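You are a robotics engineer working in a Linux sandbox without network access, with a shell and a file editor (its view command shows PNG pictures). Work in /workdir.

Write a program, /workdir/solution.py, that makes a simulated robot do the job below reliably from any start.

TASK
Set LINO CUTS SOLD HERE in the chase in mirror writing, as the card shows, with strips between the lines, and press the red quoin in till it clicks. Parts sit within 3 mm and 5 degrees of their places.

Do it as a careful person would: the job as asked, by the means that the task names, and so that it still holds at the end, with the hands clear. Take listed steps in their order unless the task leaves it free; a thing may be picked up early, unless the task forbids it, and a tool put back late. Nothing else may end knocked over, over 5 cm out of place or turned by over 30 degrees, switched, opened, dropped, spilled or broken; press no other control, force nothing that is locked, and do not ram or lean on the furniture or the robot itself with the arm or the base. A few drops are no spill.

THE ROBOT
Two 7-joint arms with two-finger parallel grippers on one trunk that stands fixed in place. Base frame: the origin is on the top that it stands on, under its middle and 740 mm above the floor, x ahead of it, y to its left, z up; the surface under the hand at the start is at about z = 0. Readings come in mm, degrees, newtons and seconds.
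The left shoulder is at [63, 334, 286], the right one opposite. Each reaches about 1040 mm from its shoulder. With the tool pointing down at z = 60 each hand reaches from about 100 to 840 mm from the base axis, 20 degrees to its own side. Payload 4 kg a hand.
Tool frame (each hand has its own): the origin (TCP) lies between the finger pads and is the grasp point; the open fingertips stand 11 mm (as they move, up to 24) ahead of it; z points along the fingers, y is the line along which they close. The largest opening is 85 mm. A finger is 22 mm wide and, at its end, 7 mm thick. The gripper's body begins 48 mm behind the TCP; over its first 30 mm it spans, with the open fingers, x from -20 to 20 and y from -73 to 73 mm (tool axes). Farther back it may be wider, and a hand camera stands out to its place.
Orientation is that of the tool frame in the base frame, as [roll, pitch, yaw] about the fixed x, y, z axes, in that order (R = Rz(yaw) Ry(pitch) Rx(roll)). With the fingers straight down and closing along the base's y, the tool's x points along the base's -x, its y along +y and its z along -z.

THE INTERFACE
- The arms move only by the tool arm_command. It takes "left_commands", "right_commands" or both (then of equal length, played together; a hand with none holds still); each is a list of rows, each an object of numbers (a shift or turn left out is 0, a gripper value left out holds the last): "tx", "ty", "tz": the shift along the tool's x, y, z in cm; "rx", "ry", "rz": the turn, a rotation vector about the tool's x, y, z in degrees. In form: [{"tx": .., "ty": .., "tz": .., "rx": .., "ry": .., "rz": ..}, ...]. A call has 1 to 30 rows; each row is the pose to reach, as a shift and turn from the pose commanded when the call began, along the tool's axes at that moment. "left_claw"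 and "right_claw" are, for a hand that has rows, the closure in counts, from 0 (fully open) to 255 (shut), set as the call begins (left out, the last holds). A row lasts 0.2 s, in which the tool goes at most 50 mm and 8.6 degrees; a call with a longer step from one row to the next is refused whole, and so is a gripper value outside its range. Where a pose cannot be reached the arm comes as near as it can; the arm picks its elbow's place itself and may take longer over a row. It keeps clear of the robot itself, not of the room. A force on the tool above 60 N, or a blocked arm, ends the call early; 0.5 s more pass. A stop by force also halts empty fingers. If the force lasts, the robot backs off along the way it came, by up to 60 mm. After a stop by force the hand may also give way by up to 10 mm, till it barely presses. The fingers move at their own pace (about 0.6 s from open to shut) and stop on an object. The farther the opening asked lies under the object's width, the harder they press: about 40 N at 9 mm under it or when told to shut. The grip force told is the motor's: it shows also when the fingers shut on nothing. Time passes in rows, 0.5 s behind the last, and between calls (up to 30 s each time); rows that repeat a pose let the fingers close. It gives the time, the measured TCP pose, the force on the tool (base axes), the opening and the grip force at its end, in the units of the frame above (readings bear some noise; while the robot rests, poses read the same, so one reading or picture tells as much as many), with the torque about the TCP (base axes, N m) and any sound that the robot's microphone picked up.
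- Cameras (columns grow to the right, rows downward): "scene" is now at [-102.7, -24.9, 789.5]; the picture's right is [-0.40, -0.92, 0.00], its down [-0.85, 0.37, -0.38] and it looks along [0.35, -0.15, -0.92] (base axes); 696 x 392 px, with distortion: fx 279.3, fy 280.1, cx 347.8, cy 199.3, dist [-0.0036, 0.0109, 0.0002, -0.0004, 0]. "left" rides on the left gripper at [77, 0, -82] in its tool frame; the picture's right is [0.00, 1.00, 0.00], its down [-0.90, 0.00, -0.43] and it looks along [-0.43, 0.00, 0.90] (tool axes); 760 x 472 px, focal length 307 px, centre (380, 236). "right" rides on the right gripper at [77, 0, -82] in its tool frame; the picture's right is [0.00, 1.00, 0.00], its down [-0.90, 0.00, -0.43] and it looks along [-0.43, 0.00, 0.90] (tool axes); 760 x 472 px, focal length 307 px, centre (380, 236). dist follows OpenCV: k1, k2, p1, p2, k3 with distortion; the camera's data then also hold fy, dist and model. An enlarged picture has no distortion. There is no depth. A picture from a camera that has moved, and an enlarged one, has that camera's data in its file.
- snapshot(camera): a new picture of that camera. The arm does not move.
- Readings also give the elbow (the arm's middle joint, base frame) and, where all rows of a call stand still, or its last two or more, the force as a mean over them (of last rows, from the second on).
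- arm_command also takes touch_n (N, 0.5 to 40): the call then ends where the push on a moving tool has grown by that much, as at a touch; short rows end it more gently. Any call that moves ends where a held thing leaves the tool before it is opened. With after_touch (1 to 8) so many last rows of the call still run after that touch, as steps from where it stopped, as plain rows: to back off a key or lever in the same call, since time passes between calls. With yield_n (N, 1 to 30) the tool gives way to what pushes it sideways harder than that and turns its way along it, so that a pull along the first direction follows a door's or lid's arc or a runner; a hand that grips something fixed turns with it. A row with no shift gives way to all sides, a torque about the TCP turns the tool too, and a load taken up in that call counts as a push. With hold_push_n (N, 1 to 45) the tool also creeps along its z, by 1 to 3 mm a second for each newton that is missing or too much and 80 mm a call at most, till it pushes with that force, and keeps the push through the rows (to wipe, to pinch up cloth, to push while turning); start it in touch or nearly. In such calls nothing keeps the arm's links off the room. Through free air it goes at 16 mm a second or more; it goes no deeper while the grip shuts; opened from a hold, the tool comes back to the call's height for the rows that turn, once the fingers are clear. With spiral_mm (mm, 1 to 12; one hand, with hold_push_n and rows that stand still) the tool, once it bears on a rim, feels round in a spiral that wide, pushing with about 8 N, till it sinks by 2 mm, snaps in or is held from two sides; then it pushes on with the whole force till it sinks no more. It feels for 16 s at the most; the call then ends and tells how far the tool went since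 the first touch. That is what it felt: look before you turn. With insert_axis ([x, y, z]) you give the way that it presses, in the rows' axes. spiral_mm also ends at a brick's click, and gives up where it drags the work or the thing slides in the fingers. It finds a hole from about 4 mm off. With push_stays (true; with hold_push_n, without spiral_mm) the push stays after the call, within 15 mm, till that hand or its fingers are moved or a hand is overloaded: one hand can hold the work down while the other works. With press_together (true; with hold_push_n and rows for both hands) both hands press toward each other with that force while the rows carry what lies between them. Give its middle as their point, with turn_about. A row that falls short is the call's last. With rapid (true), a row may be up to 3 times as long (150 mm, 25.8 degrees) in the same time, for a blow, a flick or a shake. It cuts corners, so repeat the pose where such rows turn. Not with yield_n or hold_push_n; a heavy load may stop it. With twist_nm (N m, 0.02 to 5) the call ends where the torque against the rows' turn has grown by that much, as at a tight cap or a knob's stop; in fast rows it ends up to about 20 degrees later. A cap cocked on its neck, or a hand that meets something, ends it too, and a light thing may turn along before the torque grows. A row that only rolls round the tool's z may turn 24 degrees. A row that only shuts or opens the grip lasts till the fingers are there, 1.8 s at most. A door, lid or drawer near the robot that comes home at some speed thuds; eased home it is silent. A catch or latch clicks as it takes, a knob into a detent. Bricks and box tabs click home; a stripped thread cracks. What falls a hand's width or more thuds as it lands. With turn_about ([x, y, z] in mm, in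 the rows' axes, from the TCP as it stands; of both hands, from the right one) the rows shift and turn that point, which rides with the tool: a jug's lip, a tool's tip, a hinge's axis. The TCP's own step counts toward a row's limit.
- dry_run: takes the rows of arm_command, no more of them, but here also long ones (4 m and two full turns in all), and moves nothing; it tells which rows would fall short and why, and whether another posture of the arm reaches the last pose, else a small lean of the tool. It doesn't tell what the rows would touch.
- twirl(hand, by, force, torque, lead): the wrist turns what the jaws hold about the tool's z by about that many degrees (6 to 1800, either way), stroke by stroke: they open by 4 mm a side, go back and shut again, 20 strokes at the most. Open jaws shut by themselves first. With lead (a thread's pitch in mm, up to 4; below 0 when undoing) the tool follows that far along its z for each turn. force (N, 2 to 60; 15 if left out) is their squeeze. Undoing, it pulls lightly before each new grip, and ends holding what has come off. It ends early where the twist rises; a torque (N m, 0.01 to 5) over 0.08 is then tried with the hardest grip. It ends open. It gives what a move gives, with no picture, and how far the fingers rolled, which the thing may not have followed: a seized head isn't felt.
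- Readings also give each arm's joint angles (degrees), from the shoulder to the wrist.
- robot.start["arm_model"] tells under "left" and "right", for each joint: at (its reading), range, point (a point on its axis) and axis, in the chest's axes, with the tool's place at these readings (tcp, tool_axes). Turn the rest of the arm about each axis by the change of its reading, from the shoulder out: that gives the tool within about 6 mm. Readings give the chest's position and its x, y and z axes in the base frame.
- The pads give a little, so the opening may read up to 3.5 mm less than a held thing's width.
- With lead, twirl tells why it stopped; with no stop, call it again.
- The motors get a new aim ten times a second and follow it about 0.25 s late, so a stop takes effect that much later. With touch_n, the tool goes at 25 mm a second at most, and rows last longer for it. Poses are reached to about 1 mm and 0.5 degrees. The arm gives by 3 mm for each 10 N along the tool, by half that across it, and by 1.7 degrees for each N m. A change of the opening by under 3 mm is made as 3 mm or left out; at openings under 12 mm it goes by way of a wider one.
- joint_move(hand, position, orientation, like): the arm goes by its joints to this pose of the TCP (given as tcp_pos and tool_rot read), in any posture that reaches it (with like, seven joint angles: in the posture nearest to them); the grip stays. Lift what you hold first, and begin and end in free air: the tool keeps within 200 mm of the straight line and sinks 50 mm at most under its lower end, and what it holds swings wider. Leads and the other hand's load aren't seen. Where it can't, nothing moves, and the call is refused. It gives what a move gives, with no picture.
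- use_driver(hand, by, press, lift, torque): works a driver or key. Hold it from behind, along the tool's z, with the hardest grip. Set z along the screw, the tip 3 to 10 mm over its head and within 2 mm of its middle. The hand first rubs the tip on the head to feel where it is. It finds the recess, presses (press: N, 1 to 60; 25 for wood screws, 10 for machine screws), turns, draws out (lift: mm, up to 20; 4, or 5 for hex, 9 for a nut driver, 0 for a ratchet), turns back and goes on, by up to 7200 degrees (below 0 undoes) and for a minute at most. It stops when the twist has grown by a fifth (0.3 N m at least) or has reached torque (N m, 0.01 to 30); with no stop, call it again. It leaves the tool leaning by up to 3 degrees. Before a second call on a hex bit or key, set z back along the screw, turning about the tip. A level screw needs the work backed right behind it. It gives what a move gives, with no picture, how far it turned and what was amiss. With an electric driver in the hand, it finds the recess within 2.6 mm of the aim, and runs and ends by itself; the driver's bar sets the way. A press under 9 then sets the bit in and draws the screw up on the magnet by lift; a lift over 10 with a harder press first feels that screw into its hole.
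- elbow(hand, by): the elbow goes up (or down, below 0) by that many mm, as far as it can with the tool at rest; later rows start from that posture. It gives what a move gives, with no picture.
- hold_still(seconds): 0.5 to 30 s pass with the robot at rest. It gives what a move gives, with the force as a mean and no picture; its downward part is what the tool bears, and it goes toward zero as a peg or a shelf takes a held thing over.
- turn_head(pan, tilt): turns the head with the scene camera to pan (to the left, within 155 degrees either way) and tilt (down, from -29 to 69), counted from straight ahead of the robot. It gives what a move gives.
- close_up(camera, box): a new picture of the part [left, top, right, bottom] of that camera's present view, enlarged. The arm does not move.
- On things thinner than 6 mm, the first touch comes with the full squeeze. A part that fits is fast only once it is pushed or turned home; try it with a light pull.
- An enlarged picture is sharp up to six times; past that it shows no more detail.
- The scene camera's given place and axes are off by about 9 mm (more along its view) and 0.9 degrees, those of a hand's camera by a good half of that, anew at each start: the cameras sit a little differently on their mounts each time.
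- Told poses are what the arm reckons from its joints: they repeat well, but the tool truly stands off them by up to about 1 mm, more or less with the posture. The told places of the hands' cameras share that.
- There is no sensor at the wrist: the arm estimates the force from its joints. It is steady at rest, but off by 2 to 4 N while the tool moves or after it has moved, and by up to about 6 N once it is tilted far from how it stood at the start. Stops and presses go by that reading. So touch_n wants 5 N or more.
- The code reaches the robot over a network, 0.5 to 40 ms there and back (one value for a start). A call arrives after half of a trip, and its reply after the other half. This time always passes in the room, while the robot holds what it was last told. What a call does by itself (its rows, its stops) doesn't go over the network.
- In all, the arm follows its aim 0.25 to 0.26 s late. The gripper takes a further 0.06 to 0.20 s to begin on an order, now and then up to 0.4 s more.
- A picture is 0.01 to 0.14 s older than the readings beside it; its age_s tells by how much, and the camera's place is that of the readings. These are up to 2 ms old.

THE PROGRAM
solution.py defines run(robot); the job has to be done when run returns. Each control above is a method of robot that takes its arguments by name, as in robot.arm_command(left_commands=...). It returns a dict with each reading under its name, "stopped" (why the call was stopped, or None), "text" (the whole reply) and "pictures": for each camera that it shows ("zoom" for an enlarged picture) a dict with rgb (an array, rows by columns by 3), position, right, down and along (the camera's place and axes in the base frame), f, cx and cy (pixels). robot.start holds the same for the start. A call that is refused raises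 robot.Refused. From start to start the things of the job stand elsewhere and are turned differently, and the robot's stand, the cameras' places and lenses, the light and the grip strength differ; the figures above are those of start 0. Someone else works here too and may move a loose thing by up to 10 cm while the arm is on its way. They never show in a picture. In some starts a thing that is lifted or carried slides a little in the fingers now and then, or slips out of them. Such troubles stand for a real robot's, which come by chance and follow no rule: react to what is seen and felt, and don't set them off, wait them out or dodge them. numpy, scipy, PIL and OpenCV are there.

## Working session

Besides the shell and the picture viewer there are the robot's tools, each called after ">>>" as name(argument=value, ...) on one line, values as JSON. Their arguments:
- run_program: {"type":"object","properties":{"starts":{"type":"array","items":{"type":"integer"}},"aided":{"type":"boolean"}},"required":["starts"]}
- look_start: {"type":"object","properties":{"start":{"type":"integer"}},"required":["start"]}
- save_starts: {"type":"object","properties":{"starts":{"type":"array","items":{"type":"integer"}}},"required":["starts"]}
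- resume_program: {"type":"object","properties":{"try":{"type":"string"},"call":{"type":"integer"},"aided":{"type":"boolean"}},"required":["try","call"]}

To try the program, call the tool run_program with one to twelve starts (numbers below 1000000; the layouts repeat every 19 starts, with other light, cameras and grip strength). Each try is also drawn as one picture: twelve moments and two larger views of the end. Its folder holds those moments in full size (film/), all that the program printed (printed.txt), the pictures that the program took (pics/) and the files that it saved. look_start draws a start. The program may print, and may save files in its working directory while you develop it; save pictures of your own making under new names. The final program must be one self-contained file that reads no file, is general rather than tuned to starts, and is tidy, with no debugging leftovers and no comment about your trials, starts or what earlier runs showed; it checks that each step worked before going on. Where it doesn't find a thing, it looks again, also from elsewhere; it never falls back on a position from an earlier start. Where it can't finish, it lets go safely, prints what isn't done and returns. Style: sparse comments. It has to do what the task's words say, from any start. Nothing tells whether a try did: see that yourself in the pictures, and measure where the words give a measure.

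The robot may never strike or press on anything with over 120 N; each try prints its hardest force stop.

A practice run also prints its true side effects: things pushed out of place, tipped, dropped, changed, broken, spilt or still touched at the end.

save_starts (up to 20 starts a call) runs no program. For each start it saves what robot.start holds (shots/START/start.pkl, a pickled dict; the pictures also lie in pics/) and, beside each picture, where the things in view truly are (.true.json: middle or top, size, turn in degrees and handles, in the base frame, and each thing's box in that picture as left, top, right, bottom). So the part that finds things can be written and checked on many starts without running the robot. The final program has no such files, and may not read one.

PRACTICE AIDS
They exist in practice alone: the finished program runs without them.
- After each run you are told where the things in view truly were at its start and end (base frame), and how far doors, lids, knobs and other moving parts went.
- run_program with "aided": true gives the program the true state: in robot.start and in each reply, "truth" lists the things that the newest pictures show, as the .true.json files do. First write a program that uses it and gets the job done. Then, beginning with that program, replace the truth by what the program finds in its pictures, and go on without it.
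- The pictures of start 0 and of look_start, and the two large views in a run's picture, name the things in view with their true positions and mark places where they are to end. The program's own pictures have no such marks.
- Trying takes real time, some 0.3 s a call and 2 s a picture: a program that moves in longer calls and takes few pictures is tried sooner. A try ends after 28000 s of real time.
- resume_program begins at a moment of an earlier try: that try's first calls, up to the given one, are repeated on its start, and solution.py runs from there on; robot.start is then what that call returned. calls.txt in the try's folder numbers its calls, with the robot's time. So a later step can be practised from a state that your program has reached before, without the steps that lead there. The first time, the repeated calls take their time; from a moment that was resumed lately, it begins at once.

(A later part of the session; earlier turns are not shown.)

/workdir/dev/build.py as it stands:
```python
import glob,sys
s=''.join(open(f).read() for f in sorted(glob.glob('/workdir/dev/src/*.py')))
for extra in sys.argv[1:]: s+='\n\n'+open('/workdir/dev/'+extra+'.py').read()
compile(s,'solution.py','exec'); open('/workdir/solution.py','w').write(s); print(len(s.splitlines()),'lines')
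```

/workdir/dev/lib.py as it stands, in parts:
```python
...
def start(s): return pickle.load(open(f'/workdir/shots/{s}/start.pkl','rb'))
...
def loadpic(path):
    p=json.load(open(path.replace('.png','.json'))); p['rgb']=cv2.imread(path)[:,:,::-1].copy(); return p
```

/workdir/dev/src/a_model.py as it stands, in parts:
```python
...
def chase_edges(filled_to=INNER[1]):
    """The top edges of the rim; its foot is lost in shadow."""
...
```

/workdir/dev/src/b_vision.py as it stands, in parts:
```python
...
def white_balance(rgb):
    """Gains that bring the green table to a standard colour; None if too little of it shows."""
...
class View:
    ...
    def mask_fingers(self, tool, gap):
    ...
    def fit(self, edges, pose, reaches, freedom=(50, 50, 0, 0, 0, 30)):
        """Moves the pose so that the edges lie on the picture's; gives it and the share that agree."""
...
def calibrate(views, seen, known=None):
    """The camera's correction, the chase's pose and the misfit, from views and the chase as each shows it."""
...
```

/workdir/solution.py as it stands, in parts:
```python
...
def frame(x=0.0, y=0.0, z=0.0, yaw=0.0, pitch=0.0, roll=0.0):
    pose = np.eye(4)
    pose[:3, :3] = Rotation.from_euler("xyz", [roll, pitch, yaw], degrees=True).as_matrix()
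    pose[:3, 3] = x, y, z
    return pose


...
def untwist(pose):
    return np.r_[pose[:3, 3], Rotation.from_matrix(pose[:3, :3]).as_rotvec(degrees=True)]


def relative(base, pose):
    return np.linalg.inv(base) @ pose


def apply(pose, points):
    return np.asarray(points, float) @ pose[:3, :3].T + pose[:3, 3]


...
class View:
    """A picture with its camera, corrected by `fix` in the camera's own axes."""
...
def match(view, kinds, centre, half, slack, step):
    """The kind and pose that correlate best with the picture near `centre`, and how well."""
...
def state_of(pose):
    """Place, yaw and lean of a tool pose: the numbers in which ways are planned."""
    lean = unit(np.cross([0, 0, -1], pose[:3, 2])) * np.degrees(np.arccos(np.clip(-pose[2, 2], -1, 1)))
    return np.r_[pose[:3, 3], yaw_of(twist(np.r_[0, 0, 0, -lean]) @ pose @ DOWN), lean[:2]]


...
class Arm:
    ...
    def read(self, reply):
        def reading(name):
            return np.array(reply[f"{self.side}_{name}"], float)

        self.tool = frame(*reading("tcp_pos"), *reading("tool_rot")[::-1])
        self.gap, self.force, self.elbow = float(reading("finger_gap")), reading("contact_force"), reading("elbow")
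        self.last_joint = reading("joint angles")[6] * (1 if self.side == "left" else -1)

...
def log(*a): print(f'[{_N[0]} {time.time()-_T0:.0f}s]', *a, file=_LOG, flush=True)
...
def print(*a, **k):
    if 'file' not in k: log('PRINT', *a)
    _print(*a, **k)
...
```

```bash
cd /workdir; grep -E "SET|HELD|PRINT T|heard|stopped'" runs/010_start6/log.txt | grep -v "PRINT press" | sed -E 's/q \[[^]]*\]//' | cut -c1-190
```

```text
[57 79s]   HELD first L [-0.43 -0.15  0.   -0.   -0.   -0.24] [0.94]
[61 84s]   HELD later L [-0.35 -0.27 -0.28  0.09 -0.27 -0.02] [0.93, 0.82, 0.27, 0.45, 0.45, 0.45, 0.0, 0.0]
[66 91s]   SET L [-0.66 -0.36 -0.   -0.07] 0.87
[68 93s] PRINT Trying again: there is no room to grip the I that way.
[81 108s]   HELD first I [ 0.12  0.53  0.    0.   -0.    1.53] [0.85]
[86 115s]   HELD later I [-0.81  0.42  0.21 -0.06  0.07 -0.09] [0.75, 0.2, 0.19, 0.15, 0.0, 0.0, 0.0, 0.25]
[91 122s]   SET I [-1.21 -0.21 -0.    0.53] 1.0
[101 133s]   HELD first N [ 0.83 -0.45  0.   -0.   -0.   -0.39] [0.8]
[106 141s]   HELD later N [-0.56 -0.45 -0.04  0.07 -0.2   0.03] [0.87, 0.85, 0.1, 0.11, 0.09, 0.07, 0.0, 0.06]
[111 148s]   SET N [ 0.15  0.04 -0.   -0.21] 0.77
[119 157s]   HELD first O [-0.06  0.37  0.   -0.   -0.   -0.42] [0.81]
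[125 165s]   HELD later O [-0.01 -0.2   0.54  0.17 -0.46  0.01] [0.77, 0.6, 0.52, 0.19, 0.1, 0.08, 0.0, 0.08]
[130 173s]   SET O [ 0.49 -0.13 -0.   -1.55] 0.85
[132 176s] PRINT Trying again: the strip is not where it was.
[147 192s]   HELD first strip [ 0.07  0.16  0.   -0.   -0.   -0.27] [0.9]
[151 198s]   HELD later strip [-0.09 -0.26  0.4   0.22 -0.11 -0.06] [1.0, 1.0, 1.0, 1.0, 0.9, 0.62, 0.37, 0.36]
[161 215s]   SET strip [-2.31  0.2  -0.   -0.05] 1.0
[172 229s]   HELD first C [ 0.69 -0.45  0.   -0.   -0.   -0.38] [0.77]
[184 246s]   HELD first C [-0.1  -0.5   0.    0.   -0.   -0.76] [0.86]
[190 257s]   HELD later C [ 0.33 -0.25 -0.25  0.09 -0.06 -0.09] [0.81, 0.69, 0.46, 0.18, 0.11, 0.08, 0.0, 0.0]
[195 264s]   SET C [-0.24 -0.39 -0.    1.69] 0.73
[201 270s]   HELD first U [-0.46 -0.19  0.   -0.    0.   -0.09] [0.78]
[206 276s]   HELD later U [ 0.51 -0.11  0.33  0.17  0.26 -0.06] [0.83, 0.79, 0.41, 0.17, 0.17, 0.23, 0.09, 0.1]
[211 283s]   SET U [-0.49 -0.46 -0.   -0.63] 0.62
[217 289s]   HELD first T [-0.36 -0.96  0.    0.    0.   -1.17] [0.96]
[222 296s]   HELD later T [-0.08 -0.06  0.03  0.09  0.14  0.06] [0.87, 0.87, 0.32, 0.24, 0.23, 0.0, 0.0, 0.0]
[227 304s]   SET T [ 0.17 -0.02 -0.   -0.03] 0.97
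[240 320s]   HELD first S [-0.97 -0.13  0.   -0.   -0.   -1.32] [0.93]
[257 343s]   HELD first S [ 0.2  -2.16  0.    0.    0.    0.17] [0.76]
[262 350s]   HELD later S [-2.21 -0.46  0.11 -0.13  0.35 -0.01] [0.83, 0.83, 0.66, 0.1, 0.14, 0.11, 0.1, 0.06]
[267 359s]   SET S [ 0.22 -0.19 -0.    0.87] 0.93
[273 366s]   HELD first strip [-0.23  0.1   0.   -0.   -0.    1.29] [1.0]
[277 372s]   HELD later strip [ 0.07  2.47 -0.17  0.07  0.09 -0.12] [0.9, 0.9, 0.89, 0.77, 0.8, 0.47, 0.47, 0.48]
[287 389s]   SET strip [ 0.38 -0.01  0.   -0.1 ] 0.99
[301 408s]   HELD first S [ 0.13 -2.69  0.    0.    0.   -0.14] [0.81]
[316 429s]   HELD first S [-0.27  1.24  0.   -0.   -0.    1.63] [0.86]
[320 434s]   HELD later S [-0.29  0.77  0.1   0.02 -0.27  0.02] [0.85, 0.86, 0.39, 0.18, 0.15, 0.11, 0.0, 0.0]
[325 442s]   SET S [ 0.42 -0.07 -0.    1.42] 0.78
[331 448s]   HELD first O [ 0.45 -1.75  0.    0.    0.    0.93] [0.78]
[336 455s]   HELD later O [-0.52  2.25  0.57  0.13  0.5   0.02] [0.8, 0.71, 0.54, 0.13, 0.14, 0.15, 0.14, 0.1]
[341 464s]   SET O [-0.32 -0.39  0.    0.19] 0.81
[354 480s]   HELD first L [ 0.28  0.37  0.   -0.    0.    0.2 ] [0.62]
[359 487s]   HELD later L [-0.11 -0.76  0.07  0.1   0.   -0.06] [0.84, 0.8, 0.33, 0.32, 0.2, 0.2, 0.17, 0.28]
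[364 496s]   SET L [ 0.4  -0.19 -0.   -0.24] 0.96
[371 503s]   HELD first D [-0.04 -0.02  0.   -0.   -0.   -0.52] [0.82]
[376 509s]   HELD later D [-0.36  0.38  0.3   0.05  0.25  0.04] [0.9, 0.89, 0.89, 0.24, 0.24, 0.0, 0.0, 0.0]
[381 520s]   SET D [-1.28 -0.36 -0.   -0.12] 0.76
[387 526s]   HELD first strip [-0.3  -1.28  0.    0.   -0.   -0.64] [1.0]
[394 537s]   HELD later strip [ 0.35  0.07  0.28  0.17  0.05 -0.12] [1.0, 1.0, 0.87, 0.71, 0.68, 0.65, 0.33, 0.33]
[404 559s]   SET strip [ 1.02  0.03 -0.    0.02] 1.0
[416 577s]   HELD first H [-0.46  1.33  0.   -0.   -0.    0.86] [0.88]
[423 588s]   HELD later H [ 2.36  2.22  0.57  0.18 -0.32  0.01] [0.78, 0.78, 0.23, 0.22, 0.21, 0.19, 0.19, 0.11]
[428 596s]   SET H [-0.17 -0.98 -0.   -0.43] 0.78
[434 603s]   HELD first E [-0.44  2.46  0.   -0.    0.    1.64] [0.86]
[438 609s]   HELD later E [ 0.5  -0.32  0.12 -0.06  0.05 -0.11] [0.77, 0.75, 0.31, 0.26, 0.2, 0.15, 0.16, 0.09]
[443 619s]   SET E [-1.78 -0.48 -0.   -0.45] 0.99
[451 631s] PRINT Trying again: the R is not where it was.
[468 650s]   HELD first R [0. 0. 0. 0. 0. 0.] [0.48]
[468 650s] PRINT Trying again: the R does not sit well in the fingers.
[487 676s]   HELD first R [-0.22  0.73  0.   -0.    0.    2.45] [0.84]
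[495 687s]   HELD later R [ 2.36  2.12 -0.04  0.1   0.27 -0.07] [0.78, 0.77, 0.21, 0.15, 0.1, 0.12, 0.1, 0.0]
[500 697s]   SET R [ 0.07 -0.59 -0.   -0.13] 0.88
[514 716s]   HELD first E [-1.5  -0.75  0.   -0.   -0.    0.89] [0.85]
[526 732s]   HELD first E [-0.88  2.39  0.   -0.    0.    1.73] [0.91]
[530 738s]   HELD later E [ 1.74 -0.32  0.69  0.01 -0.03  0.01] [0.83, 0.83, 0.43, 0.3, 0.23, 0.21, 0.2, 0.16]
[535 753s]   SET E [ 0.07 -0.24 -0.    0.11] 0.99
[544 763s]   HELD first quoin [ 1.06 -0.64 -0.    0.   -0.    0.51] [0.77]
[551 775s]   HELD later quoin [ 1.38  2.76 -0.07  0.22  0.06  0.04] [0.73, 0.74, 0.74, 0.4, 0.4, 0.4, 0.0, 0.0]
[557 801s]     r 12 {'touch_n': 6} [231.2, 108.7, 60.8] [-180.0, 0.1, 100.5] F [-1.9, -1.3, 1.0] gap 0.0  {'stopped': "stopped in row 12 (right hand): the force on the tool changed by as muc
[560 809s]     r 3 {'touch_n': 40} [231.1, 108.4, 59.7] [-180.0, 0.0, 100.6] F [-2.7, -4.0, 10.3] gap 0.0  {'heard': 'snap'}
[571 837s]   SET quoin [ 0.87 -1.56  0.    0.21] 1.0
```

View /workdir/runs/010_start6/film.png

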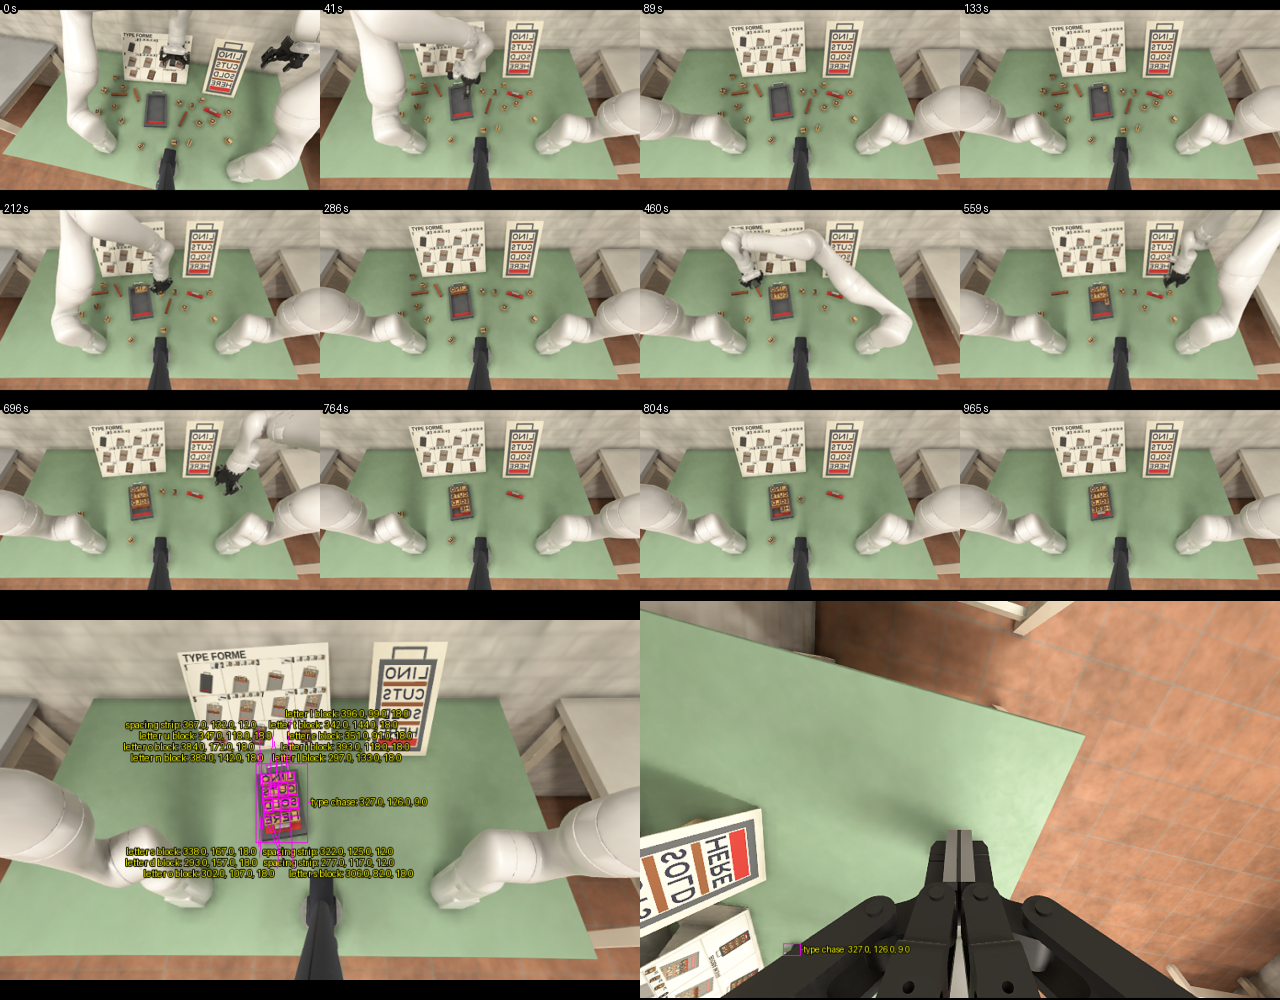

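```bash
cd /workdir && cp solution.py dev/v1_debug.py && python3 - <<'E'
exec(open('/workdir/dev/lib.py').read())
import re
for s in (0,1,2,6):
    d=start(s)
    for h in('left','right'):
        T=frame(*d[h+'_tcp_pos'],*d[h+'_tool_rot'][::-1]); v=View(d['pictures'][h],np.zeros(6),1); print(s,h,untwist(relative(T,v.told)))
# pair pictures with readings in run 010
calls=[l.split()[-1] for l in open('runs/010_start6/calls.txt')]
print(len(calls),calls[:12]); print(open('runs/010_start6/calls.txt').read()[:300])
tools={'l':[], 'r':[]}
for l in open('runs/010_start6/log.txt'):
    m=re.match(r'\[(\d+) \d+s\]     ([lr]) \d+ .*?\[([-\d., ]+)\] \[([-\d., ]+)\] F',l)
    if m: tools[m[2]].append(frame(*eval(m[3]),*eval(m[4])[::-1]))
for h in('left','right'):
    rows=[]
    for f in sorted(glob.glob(f'runs/010_start6/pics/*_{h}.json'))[1:]:
        p=json.load(open(f)); p['rgb']=np.zeros((9,9,3)); v=View(p,np.zeros(6),1)
        T=min(tools[h[0]],key=lambda T:np.linalg.norm(apply(T,[77,0,-82])-v.told[:3,3])+50*np.linalg.norm(T[:3,1]-v.told[:3,0]))
        rows.append(np.r_[v.told[:3,3]-apply(T,[77,0,-82]),untwist(relative(T,v.told)),state_of(T)[3]])
    print(h); print(np.array(rows)[:14])
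E
```

```text
0 left [ 76.4    0.3  -82.   -20.08 -20.    88.44]
0 right [ 78.     1.04 -81.5  -20.03 -20.03  88.41]
1 left [ 76.9    0.3  -81.8  -20.03 -20.03  88.41]
1 right [ 77.96  -1.54 -81.14 -20.05 -20.    88.37]
2 left [ 77.1   -0.4  -81.8  -20.   -19.9   88.47]
2 right [ 75.16   0.47 -81.43 -19.95 -19.93  88.43]
6 left [ 77.3   -0.1  -81.8  -20.07 -20.03  88.37]
6 right [ 75.7   -0.91 -81.4  -20.1  -20.06  88.27]
575 ['turn_head', 'snapshot', 'arm_command', 'arm_command', 'elbow', 'arm_command', 'elbow', 'snapshot', 'arm_command', 'arm_command', 'snapshot', 'arm_command']
1 1.2 s turn_head
2 1.2 s snapshot
3 6.4 s arm_command
4 10.6 s arm_command
5 12.0 s elbow
6 15.9 s arm_command
7 18.2 s elbow
8 18.3 s snapshot
9 23.2 s arm_command
10 27.4 s arm_command
11 27.4 s snapshot
12 30.9 s arm_command
13 31.0 s snapshot
14 34.2 s arm_command
15 34.2 s snapshot
16 37.6 s a
left
[[  -0.35   -0.27   -0.52   77.25   -0.2   -81.39  -20.09  -20.07   88.27   11.5 ]
 [  -0.54   -0.29   -0.25   77.29    0.49  -81.67  -19.96  -20.07   88.33   81.13]
 [  -0.55   -0.21   -0.33   76.63    0.51  -81.76  -19.92  -20.02   88.32  141.13]
 [  -0.46   -0.09   -0.35   76.46   -0.08  -81.78  -19.91  -19.91   88.36 -158.91]
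 [  -0.51    0.07   -0.43   76.96   -0.51  -81.56  -20.05  -19.85   88.32  -88.73]
 [  -0.43    0.13   -0.2    76.79    0.39  -81.81  -19.86  -20.06   88.33  101.1 ]
 [  -0.6    -0.1    -0.52   77.      0.61  -81.47  -19.91  -20.02   88.34   99.6 ]
 [   0.44   -0.41   -0.33   76.52    0.35  -81.67  -20.11  -20.     88.46  -79.1 ]
 [  -0.61   -0.24   -0.47   76.86   -0.64  -81.53  -20.11  -19.88   88.39  -80.4 ]
 [  -0.25    0.14   -1.13   77.18   -0.22  -80.87  -20.1   -19.92   88.4   -80.3 ]
 [  -0.19   -0.34   -0.2    76.69   -0.24  -81.81  -20.06  -19.92   88.34  -80.3 ]
 [  -0.41    0.09   -0.49   76.83    0.38  -81.51  -19.87  -20.03   88.27  100.8 ]
 [  -0.26    0.03   -0.37   76.93    0.25  -81.63  -20.    -20.03   88.26   99.3 ]
 [  -0.09   -0.04   -0.4    76.97   -0.1   -81.6   -20.11  -19.85   87.85  -80.6 ]]
right
[[   1.12   -0.56   -0.14   77.86   -0.85  -81.62  -19.89  -20.1    88.31  111.01]
 [   1.81   -0.6    -0.42   78.62    0.63  -81.12  -19.83  -19.91   88.33 -178.93]
 [   1.28   -0.84   -1.43   76.51    1.53  -80.65  -20.07  -19.83   88.34 -118.71]
 [   0.94   -0.94   -0.83   75.54    0.32  -81.54  -20.17  -19.95   88.33  -58.89]
 [   1.28   -0.95   -0.43   75.85   -1.18  -81.87  -20.09  -20.13   88.31   10.99]
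 [   1.1    -1.27   -0.1    75.57    0.89  -81.9   -20.04  -19.84   88.41  -81.  ]
 [   1.33   -0.73   -0.57   76.06    1.19  -81.43  -20.04  -19.95   88.34  -80.9 ]
 [   1.43   -0.74   -0.1    76.04    1.3   -81.9   -20.09  -19.94   88.4   -80.9 ]
 [   1.1    -0.87   -0.83   75.94    0.92  -81.17  -20.06  -19.85   88.38  -79.4 ]
 [   1.26   -0.82   -1.03   75.98    1.11  -80.96  -20.06  -19.97   88.41  -80.6 ]
 [   1.46   -0.59   -0.4    76.15    1.33  -81.6   -20.05  -19.87   88.37  -79.4 ]
 [   1.52   -1.01   -0.7    75.76    1.34  -81.3   -20.06  -19.88   88.36  -80.9 ]
 [   1.3    -1.07   -0.93   75.74    1.11  -81.07  -20.1   -19.9    88.32  -80.9 ]
 [   1.43   -0.39   -0.73   77.63   -1.34  -81.27  -19.97  -20.07   88.26   99.8 ]]
```

```bash
cd /workdir && cat > dev/t8.py <<'E'
exec(open('/workdir/dev/lib.py').read())
import re
MOUNT=frame(77,0,-82)@frame(pitch=-25.5)@frame(yaw=90); print(untwist(MOUNT))
for run in ('009','010'):
  tools={'l':[], 'r':[]}
  for l in open(f'runs/{run}_start6/log.txt'):
    m=re.match(r'\[(\d+) \d+s\]     ([lr]) \d+ .*?\[([-\d., ]+)\] \[([-\d., ]+)\] F',l)
    if m: tools[m[2]].append(frame(*eval(m[3]),*eval(m[4])[::-1]))
    m=re.match(r'.*elbow \[.*?\] \[([-\d., ]+)\]',l)
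  for h in('left','right'):
    for mode in (0,1):
        V=[]
        for f in sorted(glob.glob(f'runs/{run}_start6/pics/*_{h}.png'))[1:6]:
            p=loadpic(f); v=View(p,np.zeros(6),white_balance(p['rgb']))
            T=min(tools[h[0]],key=lambda T:np.linalg.norm(apply(T,[77,0,-82])-v.told[:3,3])+50*np.linalg.norm(T[:3,1]-v.told[:3,0]))
            if mode: v.told=v.pose=T@MOUNT
            v.mask_fingers(T,85); V.append(v)
        seen=[v.fit(chase_edges(),frame(310,123,0,-80),(9,5,3,1.5))[0] for v in V]
        fix,ch,e=calibrate(V,seen); print(run,h,mode,fix,untwist(ch)[[0,1,5]],round(e,3))
E
python3 dev/t8.py; grep -n -B3 -A12 "no room to grip\|strip is not where\|R is not where\|R does not sit" runs/010_start6/log.txt | grep -E "pick|look_around ->|PRINT" | cut -c1-420
```

```text
[ 77.     0.   -82.   -20.   -20.    88.38]
009 left 0 [-1.17 -1.18 -1.68 -0.72  0.26 -0.28] [309.95 123.19 -80.56] 0.178
009 left 1 [-1.71 -1.51 -1.34 -0.73  0.4  -0.44] [310.04 123.16 -80.44] 0.222
009 right 0 [ 0.61  2.4  -0.57  0.39 -0.07 -0.24] [312.23 122.74 -79.89] 0.205
009 right 1 [ 0.59  1.74  0.09  0.34 -0.04 -0.47] [310.57 123.43 -79.72] 0.287
010 left 0 [-1.17 -1.08 -1.67 -0.69  0.22 -0.  ] [309.96 123.15 -80.84] 0.174
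010 left 1 [-1.28 -1.94 -1.39 -0.85  0.32 -0.47] [309.96 123.09 -80.42] 0.203
010 right 0 [ 1.02  1.84 -0.69  0.27 -0.08 -0.82] [312.19 122.61 -79.33] 0.213
010 right 1 [-0.12  1.63 -0.09  0.23  0.18 -0.94] [310.21 123.31 -79.22] 0.425
57-[66 91s] pick left I [153.1 -94.    0.   74.1] tool [155. -89.  37.  74.   0.   0.] open 54
59:[68 93s] PRINT Trying again: there is no room to grip the I that way.
65-[73 99s] look_around -> 19 quoin(369,-206,71) strip(290,-43,164) H(387,-6,129) E(383,-84,-92) D(278,-136,-36) O(306,-207,113) O(383,-297,5) strip(371,379,100) strip(392,271,31) N(378,481,162) S(493,452,19) C(276,373,-151) U(423,366,13) R(223,455,105) S(197,297,85) E(83,152,-126) T(140,-18,-171) I(146,-91,73) L(210,-296,135) unclear []
66-[73 99s] pick right I [145.8 -91.2   0.   72.6] tool [ 147.  -86.   37. -107.   -0.    0.] open 54
132-[130 173s] pick left strip [290.  -43.2  -0.  163.7] tool [290. -43.  29. 164.   0.   0.] open 40
134:[132 176s] PRINT Trying again: the strip is not where it was.
141-[139 183s] look_around -> 16 quoin(369,-206,71) H(387,-6,129) E(383,-84,-92) D(278,-136,-36) O(383,-297,5) strip(371,379,100) strip(392,271,31) S(493,452,19) C(276,373,-151) U(423,366,13) R(223,455,105) S(197,297,85) E(83,152,-126) T(140,-18,-171) L(210,-296,135) strip(290,-43,164) unclear []
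142-[139 183s] pick left strip [290.2 -43.2  -0.  163.8] tool [290. -43.  29. -16.   0.   0.] open 40
496-[448 627s] pick left R [223.3 455.2   0.  105.4] tool [ 231.  457.   32. -165.   -5.   19.] open 50
499:[451 631s] PRINT Trying again: the R is not where it was.
505-[457 636s] look_around -> 3 quoin(369,-206,71) E(83,152,-126) R(223,455,105) unclear []
507-[458 638s] pick right R [223.3 455.4   0.  104.9] tool [226. 444.  30. 105.  29.   8.] open 54
517:[468 650s] PRINT Trying again: the R does not sit well in the fingers.
529-[479 667s] look_around -> 3 quoin(369,-206,71) E(83,152,-126) R(325,0,120) unclear []
```

```bash
cd /workdir; ls; wc -l dev/src/* dev/debug.py dev/lib.py dev/build.py; cat dev/src/a_model.py
```

```text
dev
pics
runs
shots
solution.py
start0
  201 dev/src/a_model.py
  311 dev/src/b_vision.py
  107 dev/src/c_room.py
  203 dev/src/d_arm.py
   90 dev/src/e_plan.py
  356 dev/src/f_job.py
   69 dev/debug.py
   18 dev/lib.py
    4 dev/build.py
 1359 total
"""Sets LINO CUTS SOLD HERE in the chase, strips between the lines, and presses the quoin in.

Lengths are in mm and angles in degrees; poses are 4x4 matrices. A part's frame lies in the
middle of its underside, with y toward the top of its letter. The chase's y points to its handle.
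"""
from functools import lru_cache
from itertools import product

import cv2
import numpy as np
from scipy.ndimage import gaussian_filter1d, maximum_filter
from scipy.optimize import least_squares
from scipy.spatial.transform import Rotation

LINES = ("LINO", "CUTS", "SOLD", "HERE")
WIDTH = dict(C=25, D=26, E=23, H=28, I=16, L=24, N=32, O=28, R=26, S=22, T=25, U=28)
BODY, FACE, STROKE = 20.0, 23.0, 4.4
SIZE = {letter: (width, 30, BODY) for letter, width in WIDTH.items()}
SIZE.update(strip=(100, 16, 12), quoin=(100, 22, 14))
KNOB = (44, 12, 29)
SYMMETRIC = ("H", "I", "N", "O", "S", "strip", "quoin")
OUTER, INNER, RIM, BED = (64.4, 109.6), (50.7, 96.0), 18.0, 6.0
MARK, HANDLE = -74.2, 142.0
BOARDS, LEAN = dict(sheet=(416, 298), card=(200, 328)), 30.0
DOWN = np.diag([-1.0, 1.0, -1.0, 1.0])


class Trouble(Exception):
    """A step did not work, but may when it is tried again."""


class Lost(Exception):
    """The job cannot go on."""


# ---------------------------------------------------------------- geometry

def frame(x=0.0, y=0.0, z=0.0, yaw=0.0, pitch=0.0, roll=0.0):
    pose = np.eye(4)
    pose[:3, :3] = Rotation.from_euler("xyz", [roll, pitch, yaw], degrees=True).as_matrix()
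    pose[:3, 3] = x, y, z
    return pose


def twist(vector):
    pose = frame(*vector[:3])
    pose[:3, :3] = Rotation.from_rotvec(vector[3:], degrees=True).as_matrix()
    return pose


def untwist(pose):
    return np.r_[pose[:3, 3], Rotation.from_matrix(pose[:3, :3]).as_rotvec(degrees=True)]


def relative(base, pose):
    return np.linalg.inv(base) @ pose


def apply(pose, points):
    return np.asarray(points, float) @ pose[:3, :3].T + pose[:3, 3]


def yaw_of(pose):
    return np.degrees(np.arctan2(pose[1, 0], pose[0, 0]))


def apart(a, b):
    return np.linalg.norm(a[:2, 3] - b[:2, 3])


def wrap(angle):
    return (angle + 180) % 360 - 180


def unit(vectors):
    return vectors / np.maximum(np.linalg.norm(vectors, axis=-1, keepdims=True), 1e-9)


def ramp(value, low, high):
    return np.clip((value - low) / (high - low), 0, 1)


def box_distance(points, low, high):
    outside = np.maximum(np.asarray(low) - points, points - np.asarray(high))
    return np.linalg.norm(np.maximum(outside, 0), axis=-1) + np.minimum(outside.max(-1), 0)


def fingertip(gap):
    """How far the fingertips stand ahead of the TCP at this opening."""
    return np.sqrt(57.15 ** 2 - (gap / 2 - 4.9) ** 2) - 32.4


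# ---------------------------------------------------------------- shapes of the parts

def arc(x, y, rx, ry, start, end):
    angles = np.radians(np.linspace(start, end, 13))
    return list(zip(x + rx * np.cos(angles), y + ry * np.sin(angles)))


def strokes(letter):
    """Middle lines of a letter as it is seen on its block, that is mirrored."""
    a, h, top = WIDTH[letter] / 2 - 4.7, 10.3, 12.5
    side = a + STROKE / 2
    stem, left = [(a, -top), (a, top)], [(-a, -top), (-a, top)]
    hook = [(-6.75, 6.7)] + arc(0, 5.15, a, 5.15, 135, -90)
    bow = [(-8.4, 5.6)] + arc(0, 2.5, a, a, 130, 0)
    return {
        "C": [bow + [(x, -y) for x, y in bow[::-1]]],
        "D": [stem, [(a, h)] + arc(0, 2, a, a, 90, 180) + arc(0, -2, a, a, 180, 270) + [(a, -h)]],
        "E": [stem, [(a, h), (-side, h)], [(a, 0), (-6.3, 0)], [(a, -h), (-side, -h)]],
        "H": [stem, left, [(-a, 0), (a, 0)]],
        "I": [[(0, -top), (0, top)]],
        "L": [stem, [(a, -h), (-side, -h)]],
        "N": [stem, left, [(-a, -10.5), (a, 10.5)]],
        "O": [arc(0, 1, a, a, 0, 180) + arc(0, -1, a, a, 180, 360) + [(a, 1)]],
        "R": [stem, [(a, h)] + arc(-2.3, 4.7, 5.6, 5.6, 90, 270) + [(a, -0.9)], [(0, -0.9), (-8.8, -11.3)]],
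        "S": [hook + [(-x, -y) for x, y in hook[-2::-1]]],
        "T": [[(-side, h), (side, h)], [(0, h), (0, -top)]],
        "U": [[(-a, top)] + arc(0, -1, a, a, 180, 360) + [(a, top)]],
    }[letter]


@lru_cache(None)
def glyph(letter):
    """The letter as a picture of 0.1 mm a pixel; rows run along y and the middle is at 200."""
    picture = np.zeros((401, 401), np.uint8)
    y, x = (np.mgrid[:401, :401] - 200) / 10
    for line in strokes(letter):
        line = np.array(line)
        for start, end in zip(line, line[1:]):
            u, v = unit(end - start)
            along = (x - start[0]) * u + (y - start[1]) * v
            across = (x - start[0]) * v - (y - start[1]) * u
            picture[(along >= 0) & (along <= np.linalg.norm(end - start)) & (abs(across) <= STROKE / 2)] = 1
        for joint in line[1:-1]:
            picture[np.hypot(x - joint[0], y - joint[1]) <= STROKE / 2] = 1
    return picture.astype(np.float32)


def sample(picture, pixels):
    maps = np.asarray(pixels, np.float32).reshape(-1, pixels.shape[-2], 2)
    values = cv2.remap(picture, maps, None, cv2.INTER_LINEAR, borderMode=cv2.BORDER_REPLICATE)
    return values.reshape(pixels.shape[:-1] + picture.shape[2:])


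# Mixes of red, green and blue that rise across an edge, going outward.
INTO_WOOD, OFF_WOOD, OFF_RED = (1, -0.2, -0.8), (-1, 0.8, 0.2), (-1, 1.2, 0)
INTO_GREEN, LIGHTER, DARKER = (-0.5, 1, -0.5), (0.33, 0.33, 0.33), (-0.33, -0.33, -0.33)


def edge(points, normals, near, far, mix):
    """Rows of x, y, the normal, the edge's height on a side facing the camera or away, and the mix."""
    return np.c_[points, normals, np.tile([near, far, *mix], (len(points), 1))]


def rectangle(half_x, half_y, step):
    points, normals = [], []
    for sign in (-1, 1):
        for x in np.linspace(1.5 - half_x, half_x - 1.5, max(8, int(2 * half_x / step))):
            points.append((x, sign * half_y)), normals.append((0, sign))
        for y in np.linspace(1.5 - half_y, half_y - 1.5, max(8, int(2 * half_y / step))):
            points.append((sign * half_x, y)), normals.append((sign, 0))
    return np.array(points), np.array(normals, float)


@lru_cache(None)
def letter_edges(letter):
    soft = cv2.GaussianBlur(glyph(letter), (0, 0), 3)
    contours = cv2.findContours((soft > 0.5).astype(np.uint8), cv2.RETR_LIST, cv2.CHAIN_APPROX_NONE)[0]
    pixels = np.vstack([contour[::8, 0] for contour in contours])
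    column, row = pixels.T
    slope = np.stack([part[row, column] for part in np.gradient(soft)[::-1]], axis=1)
    steep = np.linalg.norm(slope, axis=1)
    points = (pixels - unit(slope) * ((soft[row, column] - 0.5) / steep)[:, None] - 200) / 10
    return edge(points, -unit(slope), BODY, FACE, INTO_WOOD)[steep > 0.93 * np.median(steep)]


@lru_cache(None)
def part_edges(kind):
    x, y, z = SIZE[kind]
    if kind in WIDTH:
        return np.vstack([letter_edges(kind), edge(*rectangle(x / 2, y / 2, 1.5), 0, z, OFF_WOOD)])
    points, normals = rectangle(x / 2, y / 2, 1.5)
    keep = (abs(points[:, 0]) > 30) | (kind == "strip")
    return edge(points[keep], normals[keep], 0, z, OFF_RED)


def chase_edges(filled_to=INNER[1]):
    """The top edges of the rim; its foot is lost in shadow."""
    points, normals = rectangle(*OUTER, 2.5)
    free = (normals[:, 1] < 1) | (abs(points[:, 0]) > 40)
    points, normals = points[free], normals[free]
    outer = [edge(points, normals, RIM, np.nan, DARKER), edge(points, normals, np.nan, RIM, INTO_GREEN)]
    points, normals = rectangle(*INNER, 2.5)
    free = (points[:, 1] < filled_to - 25) | (filled_to >= INNER[1])
    return np.vstack(outer + [edge(points[free], normals[free], np.nan, RIM, LIGHTER)])


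def on_board(across, up):
    across, up = np.broadcast_arrays(across, up)
    return np.stack([across, up * np.sin(np.radians(LEAN)), 3 + up * np.cos(np.radians(LEAN))], axis=-1)
```

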